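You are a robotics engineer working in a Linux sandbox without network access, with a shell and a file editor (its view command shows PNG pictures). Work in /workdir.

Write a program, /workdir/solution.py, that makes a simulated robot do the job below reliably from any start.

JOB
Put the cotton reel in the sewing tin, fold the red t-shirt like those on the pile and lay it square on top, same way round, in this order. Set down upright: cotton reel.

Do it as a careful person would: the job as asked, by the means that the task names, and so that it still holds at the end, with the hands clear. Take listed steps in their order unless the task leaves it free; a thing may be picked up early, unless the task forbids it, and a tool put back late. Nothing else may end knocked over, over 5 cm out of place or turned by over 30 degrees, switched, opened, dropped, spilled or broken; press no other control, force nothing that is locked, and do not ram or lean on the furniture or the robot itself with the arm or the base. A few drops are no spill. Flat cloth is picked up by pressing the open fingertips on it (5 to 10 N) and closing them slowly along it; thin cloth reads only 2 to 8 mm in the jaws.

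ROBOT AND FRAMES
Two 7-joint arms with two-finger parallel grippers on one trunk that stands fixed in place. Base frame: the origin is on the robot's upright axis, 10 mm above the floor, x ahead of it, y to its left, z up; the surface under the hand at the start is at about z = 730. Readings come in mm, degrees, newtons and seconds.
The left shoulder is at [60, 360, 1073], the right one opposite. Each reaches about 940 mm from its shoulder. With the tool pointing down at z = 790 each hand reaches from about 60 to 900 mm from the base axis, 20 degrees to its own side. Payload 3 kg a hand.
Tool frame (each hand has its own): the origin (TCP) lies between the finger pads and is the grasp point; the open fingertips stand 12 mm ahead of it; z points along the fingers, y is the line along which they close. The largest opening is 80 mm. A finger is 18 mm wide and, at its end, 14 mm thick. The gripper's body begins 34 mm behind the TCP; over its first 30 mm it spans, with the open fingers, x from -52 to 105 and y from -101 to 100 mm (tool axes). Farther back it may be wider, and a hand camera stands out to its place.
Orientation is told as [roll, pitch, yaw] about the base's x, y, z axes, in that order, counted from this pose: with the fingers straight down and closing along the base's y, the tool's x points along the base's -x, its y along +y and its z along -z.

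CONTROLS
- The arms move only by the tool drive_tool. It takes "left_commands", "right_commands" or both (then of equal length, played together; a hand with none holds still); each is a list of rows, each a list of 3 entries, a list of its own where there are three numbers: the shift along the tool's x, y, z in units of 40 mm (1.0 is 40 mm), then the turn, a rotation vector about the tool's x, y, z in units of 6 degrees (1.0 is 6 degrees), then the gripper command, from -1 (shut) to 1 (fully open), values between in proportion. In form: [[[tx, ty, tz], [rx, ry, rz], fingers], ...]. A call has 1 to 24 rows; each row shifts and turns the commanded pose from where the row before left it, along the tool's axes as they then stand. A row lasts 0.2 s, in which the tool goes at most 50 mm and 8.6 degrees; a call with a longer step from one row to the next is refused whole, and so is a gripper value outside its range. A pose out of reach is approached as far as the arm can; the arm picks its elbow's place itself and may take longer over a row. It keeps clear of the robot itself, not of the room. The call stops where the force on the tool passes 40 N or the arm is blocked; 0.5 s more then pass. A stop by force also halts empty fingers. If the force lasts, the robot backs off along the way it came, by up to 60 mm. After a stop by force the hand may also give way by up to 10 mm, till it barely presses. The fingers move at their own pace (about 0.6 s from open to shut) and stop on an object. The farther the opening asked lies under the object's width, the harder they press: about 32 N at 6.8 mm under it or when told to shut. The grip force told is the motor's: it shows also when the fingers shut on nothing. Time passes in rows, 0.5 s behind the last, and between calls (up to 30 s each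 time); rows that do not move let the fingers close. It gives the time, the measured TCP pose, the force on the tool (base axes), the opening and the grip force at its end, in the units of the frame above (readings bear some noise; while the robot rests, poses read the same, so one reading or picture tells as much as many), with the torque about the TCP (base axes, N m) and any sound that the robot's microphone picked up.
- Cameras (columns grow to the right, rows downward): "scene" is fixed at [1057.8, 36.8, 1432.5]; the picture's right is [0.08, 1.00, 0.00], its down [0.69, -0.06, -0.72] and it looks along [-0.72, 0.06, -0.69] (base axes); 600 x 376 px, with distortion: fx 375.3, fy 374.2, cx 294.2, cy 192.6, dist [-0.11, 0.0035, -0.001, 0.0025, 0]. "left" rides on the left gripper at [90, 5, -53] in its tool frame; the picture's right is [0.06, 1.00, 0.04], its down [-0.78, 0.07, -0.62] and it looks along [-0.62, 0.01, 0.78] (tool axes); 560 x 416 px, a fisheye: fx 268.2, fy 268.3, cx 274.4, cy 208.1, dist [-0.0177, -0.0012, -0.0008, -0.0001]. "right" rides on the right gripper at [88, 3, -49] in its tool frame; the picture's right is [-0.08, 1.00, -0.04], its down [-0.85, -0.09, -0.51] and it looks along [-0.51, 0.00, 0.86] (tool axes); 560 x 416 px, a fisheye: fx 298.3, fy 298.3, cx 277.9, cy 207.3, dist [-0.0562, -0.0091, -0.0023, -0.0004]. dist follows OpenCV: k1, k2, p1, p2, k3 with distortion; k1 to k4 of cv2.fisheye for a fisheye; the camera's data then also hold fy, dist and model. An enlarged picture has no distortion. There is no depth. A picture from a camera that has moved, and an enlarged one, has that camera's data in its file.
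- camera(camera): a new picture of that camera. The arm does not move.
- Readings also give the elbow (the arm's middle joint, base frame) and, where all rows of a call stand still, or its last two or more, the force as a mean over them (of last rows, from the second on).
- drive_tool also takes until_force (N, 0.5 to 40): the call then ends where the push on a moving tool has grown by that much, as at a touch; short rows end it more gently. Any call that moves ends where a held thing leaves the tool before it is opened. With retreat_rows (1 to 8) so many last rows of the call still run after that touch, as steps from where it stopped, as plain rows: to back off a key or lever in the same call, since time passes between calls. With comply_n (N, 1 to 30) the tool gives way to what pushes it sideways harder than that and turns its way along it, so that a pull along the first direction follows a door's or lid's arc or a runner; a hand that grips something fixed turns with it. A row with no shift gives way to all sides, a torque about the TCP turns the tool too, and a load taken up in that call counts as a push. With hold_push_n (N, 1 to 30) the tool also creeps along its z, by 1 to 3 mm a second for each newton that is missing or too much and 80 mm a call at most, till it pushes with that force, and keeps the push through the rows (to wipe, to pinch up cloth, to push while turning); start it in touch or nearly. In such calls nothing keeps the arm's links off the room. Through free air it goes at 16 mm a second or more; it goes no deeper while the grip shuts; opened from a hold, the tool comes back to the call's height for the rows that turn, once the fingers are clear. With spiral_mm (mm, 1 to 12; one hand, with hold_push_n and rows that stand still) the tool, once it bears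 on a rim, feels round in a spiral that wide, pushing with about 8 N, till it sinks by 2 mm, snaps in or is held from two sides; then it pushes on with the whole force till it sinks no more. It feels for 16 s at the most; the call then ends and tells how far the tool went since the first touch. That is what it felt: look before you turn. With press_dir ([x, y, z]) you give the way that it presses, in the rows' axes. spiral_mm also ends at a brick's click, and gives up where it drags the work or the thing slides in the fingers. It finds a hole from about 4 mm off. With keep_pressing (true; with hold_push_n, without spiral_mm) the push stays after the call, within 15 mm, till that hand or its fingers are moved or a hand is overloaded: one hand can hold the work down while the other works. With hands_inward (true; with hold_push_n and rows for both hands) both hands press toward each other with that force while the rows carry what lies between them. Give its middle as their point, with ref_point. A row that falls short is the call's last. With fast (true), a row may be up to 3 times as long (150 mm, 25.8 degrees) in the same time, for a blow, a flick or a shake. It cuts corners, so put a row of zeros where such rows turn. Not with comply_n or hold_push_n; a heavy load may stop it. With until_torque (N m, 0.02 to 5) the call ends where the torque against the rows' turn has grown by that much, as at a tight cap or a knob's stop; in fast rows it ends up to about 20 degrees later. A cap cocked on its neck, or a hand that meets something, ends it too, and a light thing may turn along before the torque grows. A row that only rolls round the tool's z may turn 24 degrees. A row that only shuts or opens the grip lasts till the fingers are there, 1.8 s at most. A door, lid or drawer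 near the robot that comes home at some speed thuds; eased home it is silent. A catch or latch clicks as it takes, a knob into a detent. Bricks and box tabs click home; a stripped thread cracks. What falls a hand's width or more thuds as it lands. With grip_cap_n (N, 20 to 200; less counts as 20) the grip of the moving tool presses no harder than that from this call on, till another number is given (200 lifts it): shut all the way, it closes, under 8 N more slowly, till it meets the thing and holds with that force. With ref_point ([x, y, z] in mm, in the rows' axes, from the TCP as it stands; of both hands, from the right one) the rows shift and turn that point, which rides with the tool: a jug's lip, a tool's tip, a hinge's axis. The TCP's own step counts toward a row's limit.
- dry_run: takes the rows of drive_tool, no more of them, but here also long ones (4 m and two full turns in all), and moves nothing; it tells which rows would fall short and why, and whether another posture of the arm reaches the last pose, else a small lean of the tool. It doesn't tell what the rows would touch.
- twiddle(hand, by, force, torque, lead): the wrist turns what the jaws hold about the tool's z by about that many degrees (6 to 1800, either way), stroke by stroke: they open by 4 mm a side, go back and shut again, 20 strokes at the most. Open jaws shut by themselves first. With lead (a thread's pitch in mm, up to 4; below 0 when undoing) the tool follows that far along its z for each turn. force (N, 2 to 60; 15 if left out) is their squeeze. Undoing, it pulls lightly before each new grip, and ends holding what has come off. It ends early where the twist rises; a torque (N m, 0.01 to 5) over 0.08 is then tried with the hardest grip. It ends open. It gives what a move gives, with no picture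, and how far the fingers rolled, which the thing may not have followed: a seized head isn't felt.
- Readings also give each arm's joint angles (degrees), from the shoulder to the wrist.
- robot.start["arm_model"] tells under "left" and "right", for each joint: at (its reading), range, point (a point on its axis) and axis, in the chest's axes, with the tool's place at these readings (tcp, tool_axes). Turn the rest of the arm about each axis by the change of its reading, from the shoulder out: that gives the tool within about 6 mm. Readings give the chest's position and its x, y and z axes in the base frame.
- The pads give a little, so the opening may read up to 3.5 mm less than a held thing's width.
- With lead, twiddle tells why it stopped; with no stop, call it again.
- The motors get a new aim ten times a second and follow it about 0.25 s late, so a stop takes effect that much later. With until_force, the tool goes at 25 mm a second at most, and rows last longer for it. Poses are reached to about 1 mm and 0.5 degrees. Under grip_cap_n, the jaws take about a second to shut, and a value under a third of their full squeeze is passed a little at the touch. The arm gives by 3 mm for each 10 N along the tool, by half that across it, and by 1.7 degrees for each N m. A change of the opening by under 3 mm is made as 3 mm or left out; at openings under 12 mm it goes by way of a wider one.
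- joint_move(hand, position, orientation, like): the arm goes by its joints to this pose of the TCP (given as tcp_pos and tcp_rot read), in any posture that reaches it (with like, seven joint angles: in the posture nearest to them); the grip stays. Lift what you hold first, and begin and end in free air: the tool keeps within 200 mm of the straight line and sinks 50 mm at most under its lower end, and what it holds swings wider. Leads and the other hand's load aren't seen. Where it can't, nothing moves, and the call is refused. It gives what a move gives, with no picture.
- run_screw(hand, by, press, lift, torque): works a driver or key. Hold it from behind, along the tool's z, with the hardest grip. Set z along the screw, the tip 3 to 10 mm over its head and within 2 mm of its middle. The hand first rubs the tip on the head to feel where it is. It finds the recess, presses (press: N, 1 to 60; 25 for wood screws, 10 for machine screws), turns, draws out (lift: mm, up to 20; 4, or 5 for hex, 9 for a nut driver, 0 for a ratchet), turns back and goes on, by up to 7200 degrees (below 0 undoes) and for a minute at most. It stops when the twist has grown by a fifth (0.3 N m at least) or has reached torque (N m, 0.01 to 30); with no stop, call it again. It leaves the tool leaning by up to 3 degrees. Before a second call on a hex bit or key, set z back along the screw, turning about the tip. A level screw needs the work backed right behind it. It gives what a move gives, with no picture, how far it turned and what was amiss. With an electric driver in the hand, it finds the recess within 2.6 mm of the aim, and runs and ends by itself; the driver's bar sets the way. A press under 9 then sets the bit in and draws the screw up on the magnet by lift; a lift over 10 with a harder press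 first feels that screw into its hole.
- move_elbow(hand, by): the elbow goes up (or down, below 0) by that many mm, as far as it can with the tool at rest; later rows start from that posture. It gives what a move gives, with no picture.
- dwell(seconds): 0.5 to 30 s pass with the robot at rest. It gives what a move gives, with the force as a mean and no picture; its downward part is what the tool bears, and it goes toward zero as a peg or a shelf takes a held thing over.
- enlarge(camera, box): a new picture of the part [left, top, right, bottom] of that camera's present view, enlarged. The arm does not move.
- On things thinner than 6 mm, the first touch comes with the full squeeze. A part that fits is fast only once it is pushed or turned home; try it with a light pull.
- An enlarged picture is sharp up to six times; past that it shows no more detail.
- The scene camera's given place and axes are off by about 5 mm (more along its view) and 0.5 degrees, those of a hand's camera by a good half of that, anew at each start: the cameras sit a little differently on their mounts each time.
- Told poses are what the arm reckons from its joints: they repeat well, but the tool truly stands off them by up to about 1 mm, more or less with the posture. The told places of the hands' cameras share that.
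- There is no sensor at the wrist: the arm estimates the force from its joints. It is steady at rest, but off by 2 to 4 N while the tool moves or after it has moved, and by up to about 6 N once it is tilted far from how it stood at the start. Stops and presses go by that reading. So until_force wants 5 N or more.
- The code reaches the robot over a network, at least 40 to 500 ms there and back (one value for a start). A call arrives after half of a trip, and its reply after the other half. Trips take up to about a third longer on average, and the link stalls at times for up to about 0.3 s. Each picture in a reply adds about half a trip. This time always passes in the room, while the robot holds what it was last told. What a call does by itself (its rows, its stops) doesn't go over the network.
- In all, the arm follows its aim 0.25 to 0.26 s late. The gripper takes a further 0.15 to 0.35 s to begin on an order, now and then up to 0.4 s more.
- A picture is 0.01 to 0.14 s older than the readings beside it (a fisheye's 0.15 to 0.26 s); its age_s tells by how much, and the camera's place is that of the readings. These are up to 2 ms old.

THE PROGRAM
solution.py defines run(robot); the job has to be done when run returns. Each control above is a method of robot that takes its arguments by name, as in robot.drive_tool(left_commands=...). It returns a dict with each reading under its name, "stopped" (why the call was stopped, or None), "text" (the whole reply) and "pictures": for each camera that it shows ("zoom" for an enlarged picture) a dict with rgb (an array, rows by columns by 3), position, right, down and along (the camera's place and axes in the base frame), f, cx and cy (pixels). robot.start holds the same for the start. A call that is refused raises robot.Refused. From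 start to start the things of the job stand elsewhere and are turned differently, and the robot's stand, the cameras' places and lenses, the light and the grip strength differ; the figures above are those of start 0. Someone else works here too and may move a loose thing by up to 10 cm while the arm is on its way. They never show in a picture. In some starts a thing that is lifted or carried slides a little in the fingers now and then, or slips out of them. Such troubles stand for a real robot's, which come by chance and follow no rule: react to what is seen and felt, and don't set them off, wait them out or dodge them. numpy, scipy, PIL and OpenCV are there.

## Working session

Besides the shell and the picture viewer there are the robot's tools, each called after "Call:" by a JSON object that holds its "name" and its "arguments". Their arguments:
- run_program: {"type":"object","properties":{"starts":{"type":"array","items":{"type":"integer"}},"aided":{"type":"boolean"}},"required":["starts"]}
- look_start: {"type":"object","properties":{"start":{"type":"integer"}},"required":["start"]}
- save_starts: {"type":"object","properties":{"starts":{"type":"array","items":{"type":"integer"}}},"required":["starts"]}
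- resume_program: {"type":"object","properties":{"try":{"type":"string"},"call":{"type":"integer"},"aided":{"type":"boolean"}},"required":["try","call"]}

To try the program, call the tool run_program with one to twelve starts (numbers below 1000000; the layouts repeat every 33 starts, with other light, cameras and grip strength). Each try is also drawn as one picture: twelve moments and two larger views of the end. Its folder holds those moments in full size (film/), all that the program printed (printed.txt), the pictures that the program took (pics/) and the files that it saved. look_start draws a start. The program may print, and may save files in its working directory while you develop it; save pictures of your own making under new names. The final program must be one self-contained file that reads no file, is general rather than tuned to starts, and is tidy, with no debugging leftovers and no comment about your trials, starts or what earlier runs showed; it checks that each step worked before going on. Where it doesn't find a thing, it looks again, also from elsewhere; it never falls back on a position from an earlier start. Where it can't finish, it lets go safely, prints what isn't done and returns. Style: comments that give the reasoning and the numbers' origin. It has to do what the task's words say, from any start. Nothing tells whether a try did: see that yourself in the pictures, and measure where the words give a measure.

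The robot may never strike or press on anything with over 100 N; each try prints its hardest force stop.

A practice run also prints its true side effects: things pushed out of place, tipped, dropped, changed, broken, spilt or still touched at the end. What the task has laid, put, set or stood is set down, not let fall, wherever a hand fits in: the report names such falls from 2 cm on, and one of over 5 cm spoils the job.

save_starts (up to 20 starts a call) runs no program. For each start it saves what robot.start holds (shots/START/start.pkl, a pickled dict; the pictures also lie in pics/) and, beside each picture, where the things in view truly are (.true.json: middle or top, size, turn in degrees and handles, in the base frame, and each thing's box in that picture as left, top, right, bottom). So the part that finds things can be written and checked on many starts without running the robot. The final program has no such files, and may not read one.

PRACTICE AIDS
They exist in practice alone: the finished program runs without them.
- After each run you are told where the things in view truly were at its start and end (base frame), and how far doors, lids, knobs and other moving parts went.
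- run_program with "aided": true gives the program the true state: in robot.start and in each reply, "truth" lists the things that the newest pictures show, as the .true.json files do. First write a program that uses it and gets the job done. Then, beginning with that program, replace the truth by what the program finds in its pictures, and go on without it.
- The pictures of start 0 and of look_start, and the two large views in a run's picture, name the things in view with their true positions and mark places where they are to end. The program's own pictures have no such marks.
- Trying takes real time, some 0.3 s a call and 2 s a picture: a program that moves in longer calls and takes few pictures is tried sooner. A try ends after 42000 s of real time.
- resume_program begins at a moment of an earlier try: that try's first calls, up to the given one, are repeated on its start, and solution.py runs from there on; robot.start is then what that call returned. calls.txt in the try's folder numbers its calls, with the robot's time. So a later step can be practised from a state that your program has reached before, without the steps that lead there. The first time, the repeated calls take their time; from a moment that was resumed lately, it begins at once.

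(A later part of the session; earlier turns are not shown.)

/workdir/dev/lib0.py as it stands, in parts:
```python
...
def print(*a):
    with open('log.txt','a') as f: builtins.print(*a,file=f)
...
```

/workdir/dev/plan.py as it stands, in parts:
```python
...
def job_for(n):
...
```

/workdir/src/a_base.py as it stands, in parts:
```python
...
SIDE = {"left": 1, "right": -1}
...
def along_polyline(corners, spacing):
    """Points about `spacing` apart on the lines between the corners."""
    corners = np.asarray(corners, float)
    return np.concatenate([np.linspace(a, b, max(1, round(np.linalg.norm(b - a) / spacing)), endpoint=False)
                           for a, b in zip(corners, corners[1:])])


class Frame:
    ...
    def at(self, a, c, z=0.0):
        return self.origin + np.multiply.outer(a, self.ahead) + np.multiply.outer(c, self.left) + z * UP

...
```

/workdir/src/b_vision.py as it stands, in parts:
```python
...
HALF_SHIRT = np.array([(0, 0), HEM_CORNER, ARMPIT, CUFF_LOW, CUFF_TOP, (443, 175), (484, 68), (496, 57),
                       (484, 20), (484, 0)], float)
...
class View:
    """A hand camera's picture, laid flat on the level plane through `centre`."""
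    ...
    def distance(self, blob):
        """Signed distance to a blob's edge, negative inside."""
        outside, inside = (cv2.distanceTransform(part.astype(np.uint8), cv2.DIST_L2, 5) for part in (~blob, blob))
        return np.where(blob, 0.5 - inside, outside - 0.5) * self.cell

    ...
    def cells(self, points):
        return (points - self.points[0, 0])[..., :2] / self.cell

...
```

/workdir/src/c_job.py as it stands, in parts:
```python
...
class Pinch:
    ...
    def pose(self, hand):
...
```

View /tmp/a.png

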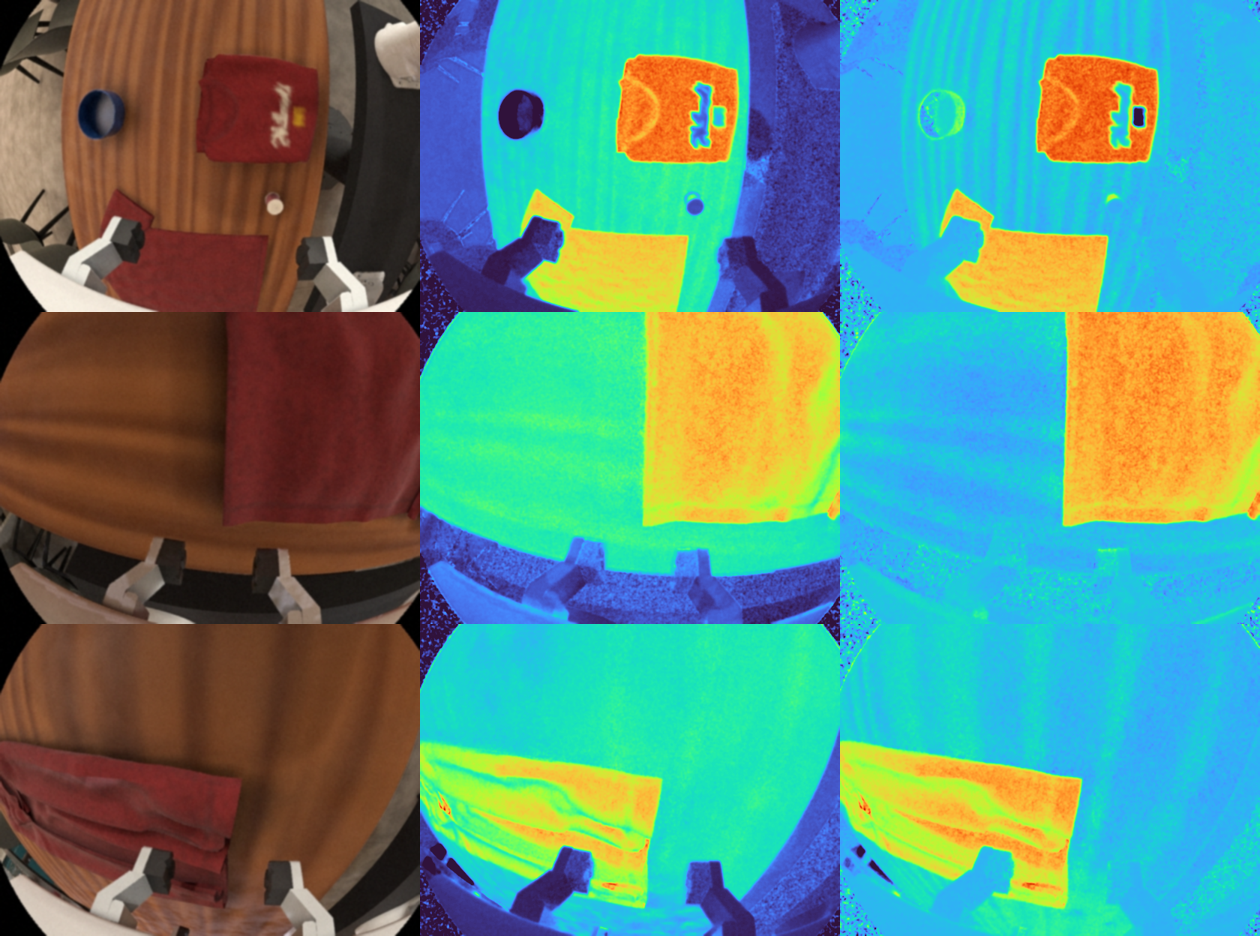

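```bash
cd /workdir && cat > /tmp/f.py <<'E'
exec(open('/workdir/dev/plan.py').read().split("if __name__")[0])
res=[]
for n in range(40):
    try: j=job_for(n)
    except Exception: continue
    st=j.hands.reading
    for hand in SIDE:
        pic=dict(st['pictures'][hand],hand=hand,pose=j.hands.pose[hand])
        v=View(pic,j.shirt.at(250,0,3),450,2)
        o=np.concatenate([along_polyline(HALF_SHIRT,10),along_polyline(HALF_SHIRT*(1,-1),10)[::-1]])
        blob=cv2.fillPoly(np.zeros(v.seen.shape,'uint8'),[v.cells(j.shirt.at(*o.T))[:,::-1].round().astype('int32')],1)>0
        d=v.distance(blob); C=(d<-25)&v.seen; W=(d>15)&(d<45)&v.seen
        if C.sum()<1500 or W.sum()<500 or n%33 in(4,11,17,21): continue
        row=[n,hand[0]]
        for k in (0,.35,.5,.7,1):
            x=v.redness-k*(v.green-v.blue); c=np.percentile(x[C],[3,50]); w=np.percentile(x[W],[50,95])
            row+=[(c[0]-w[1])/(c[1]-w[0])]
            if k==.5: ex=[w[0],c[1],np.percentile(x[W],5)]
            if k==1: ex+=[w[0],c[1]]
        res.append(row+ex)
A=np.array([r[2:] for r in res]); np.set_printoptions(precision=2)
print(len(A)); print(np.percentile(A,[0,10,50,90,100],axis=0))
for r in sorted(res,key=lambda r:r[6])[:6]: print(r[:2],np.array(r[2:]))
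E
python3 /tmp/f.py
```

```text
68
[[ 0.    0.15  0.19  0.18  0.14 -0.17  0.45 -0.25 -0.58  0.19]
 [ 0.44  0.53  0.54  0.54  0.48 -0.07  0.59 -0.13 -0.4   0.38]
 [ 0.63  0.71  0.72  0.72  0.72  0.12  0.77  0.08 -0.1   0.72]
 [ 0.73  0.8   0.81  0.82  0.81  0.31  1.07  0.27  0.18  1.06]
 [ 0.84  0.87  0.88  0.87  0.87  0.5   1.34  0.44  0.43  1.47]]
[38, 'r'] [0.18 0.21 0.2  0.18 0.14 0.2  0.45 0.17 0.01 0.25]
[7, 'r'] [0.   0.15 0.19 0.24 0.3  0.45 0.77 0.38 0.4  0.8 ]
[34, 'r'] [0.57 0.53 0.5  0.45 0.31 0.32 0.63 0.27 0.2  0.38]
[12, 'r'] [ 0.36  0.36  0.36  0.36  0.36 -0.17  0.88 -0.23 -0.4   1.  ]
[35, 'l'] [ 0.59  0.73  0.76  0.66  0.37  0.15  0.61  0.09 -0.18  0.19]
[27, 'l'] [0.66 0.68 0.68 0.68 0.46 0.28 0.61 0.23 0.16 0.33]
```

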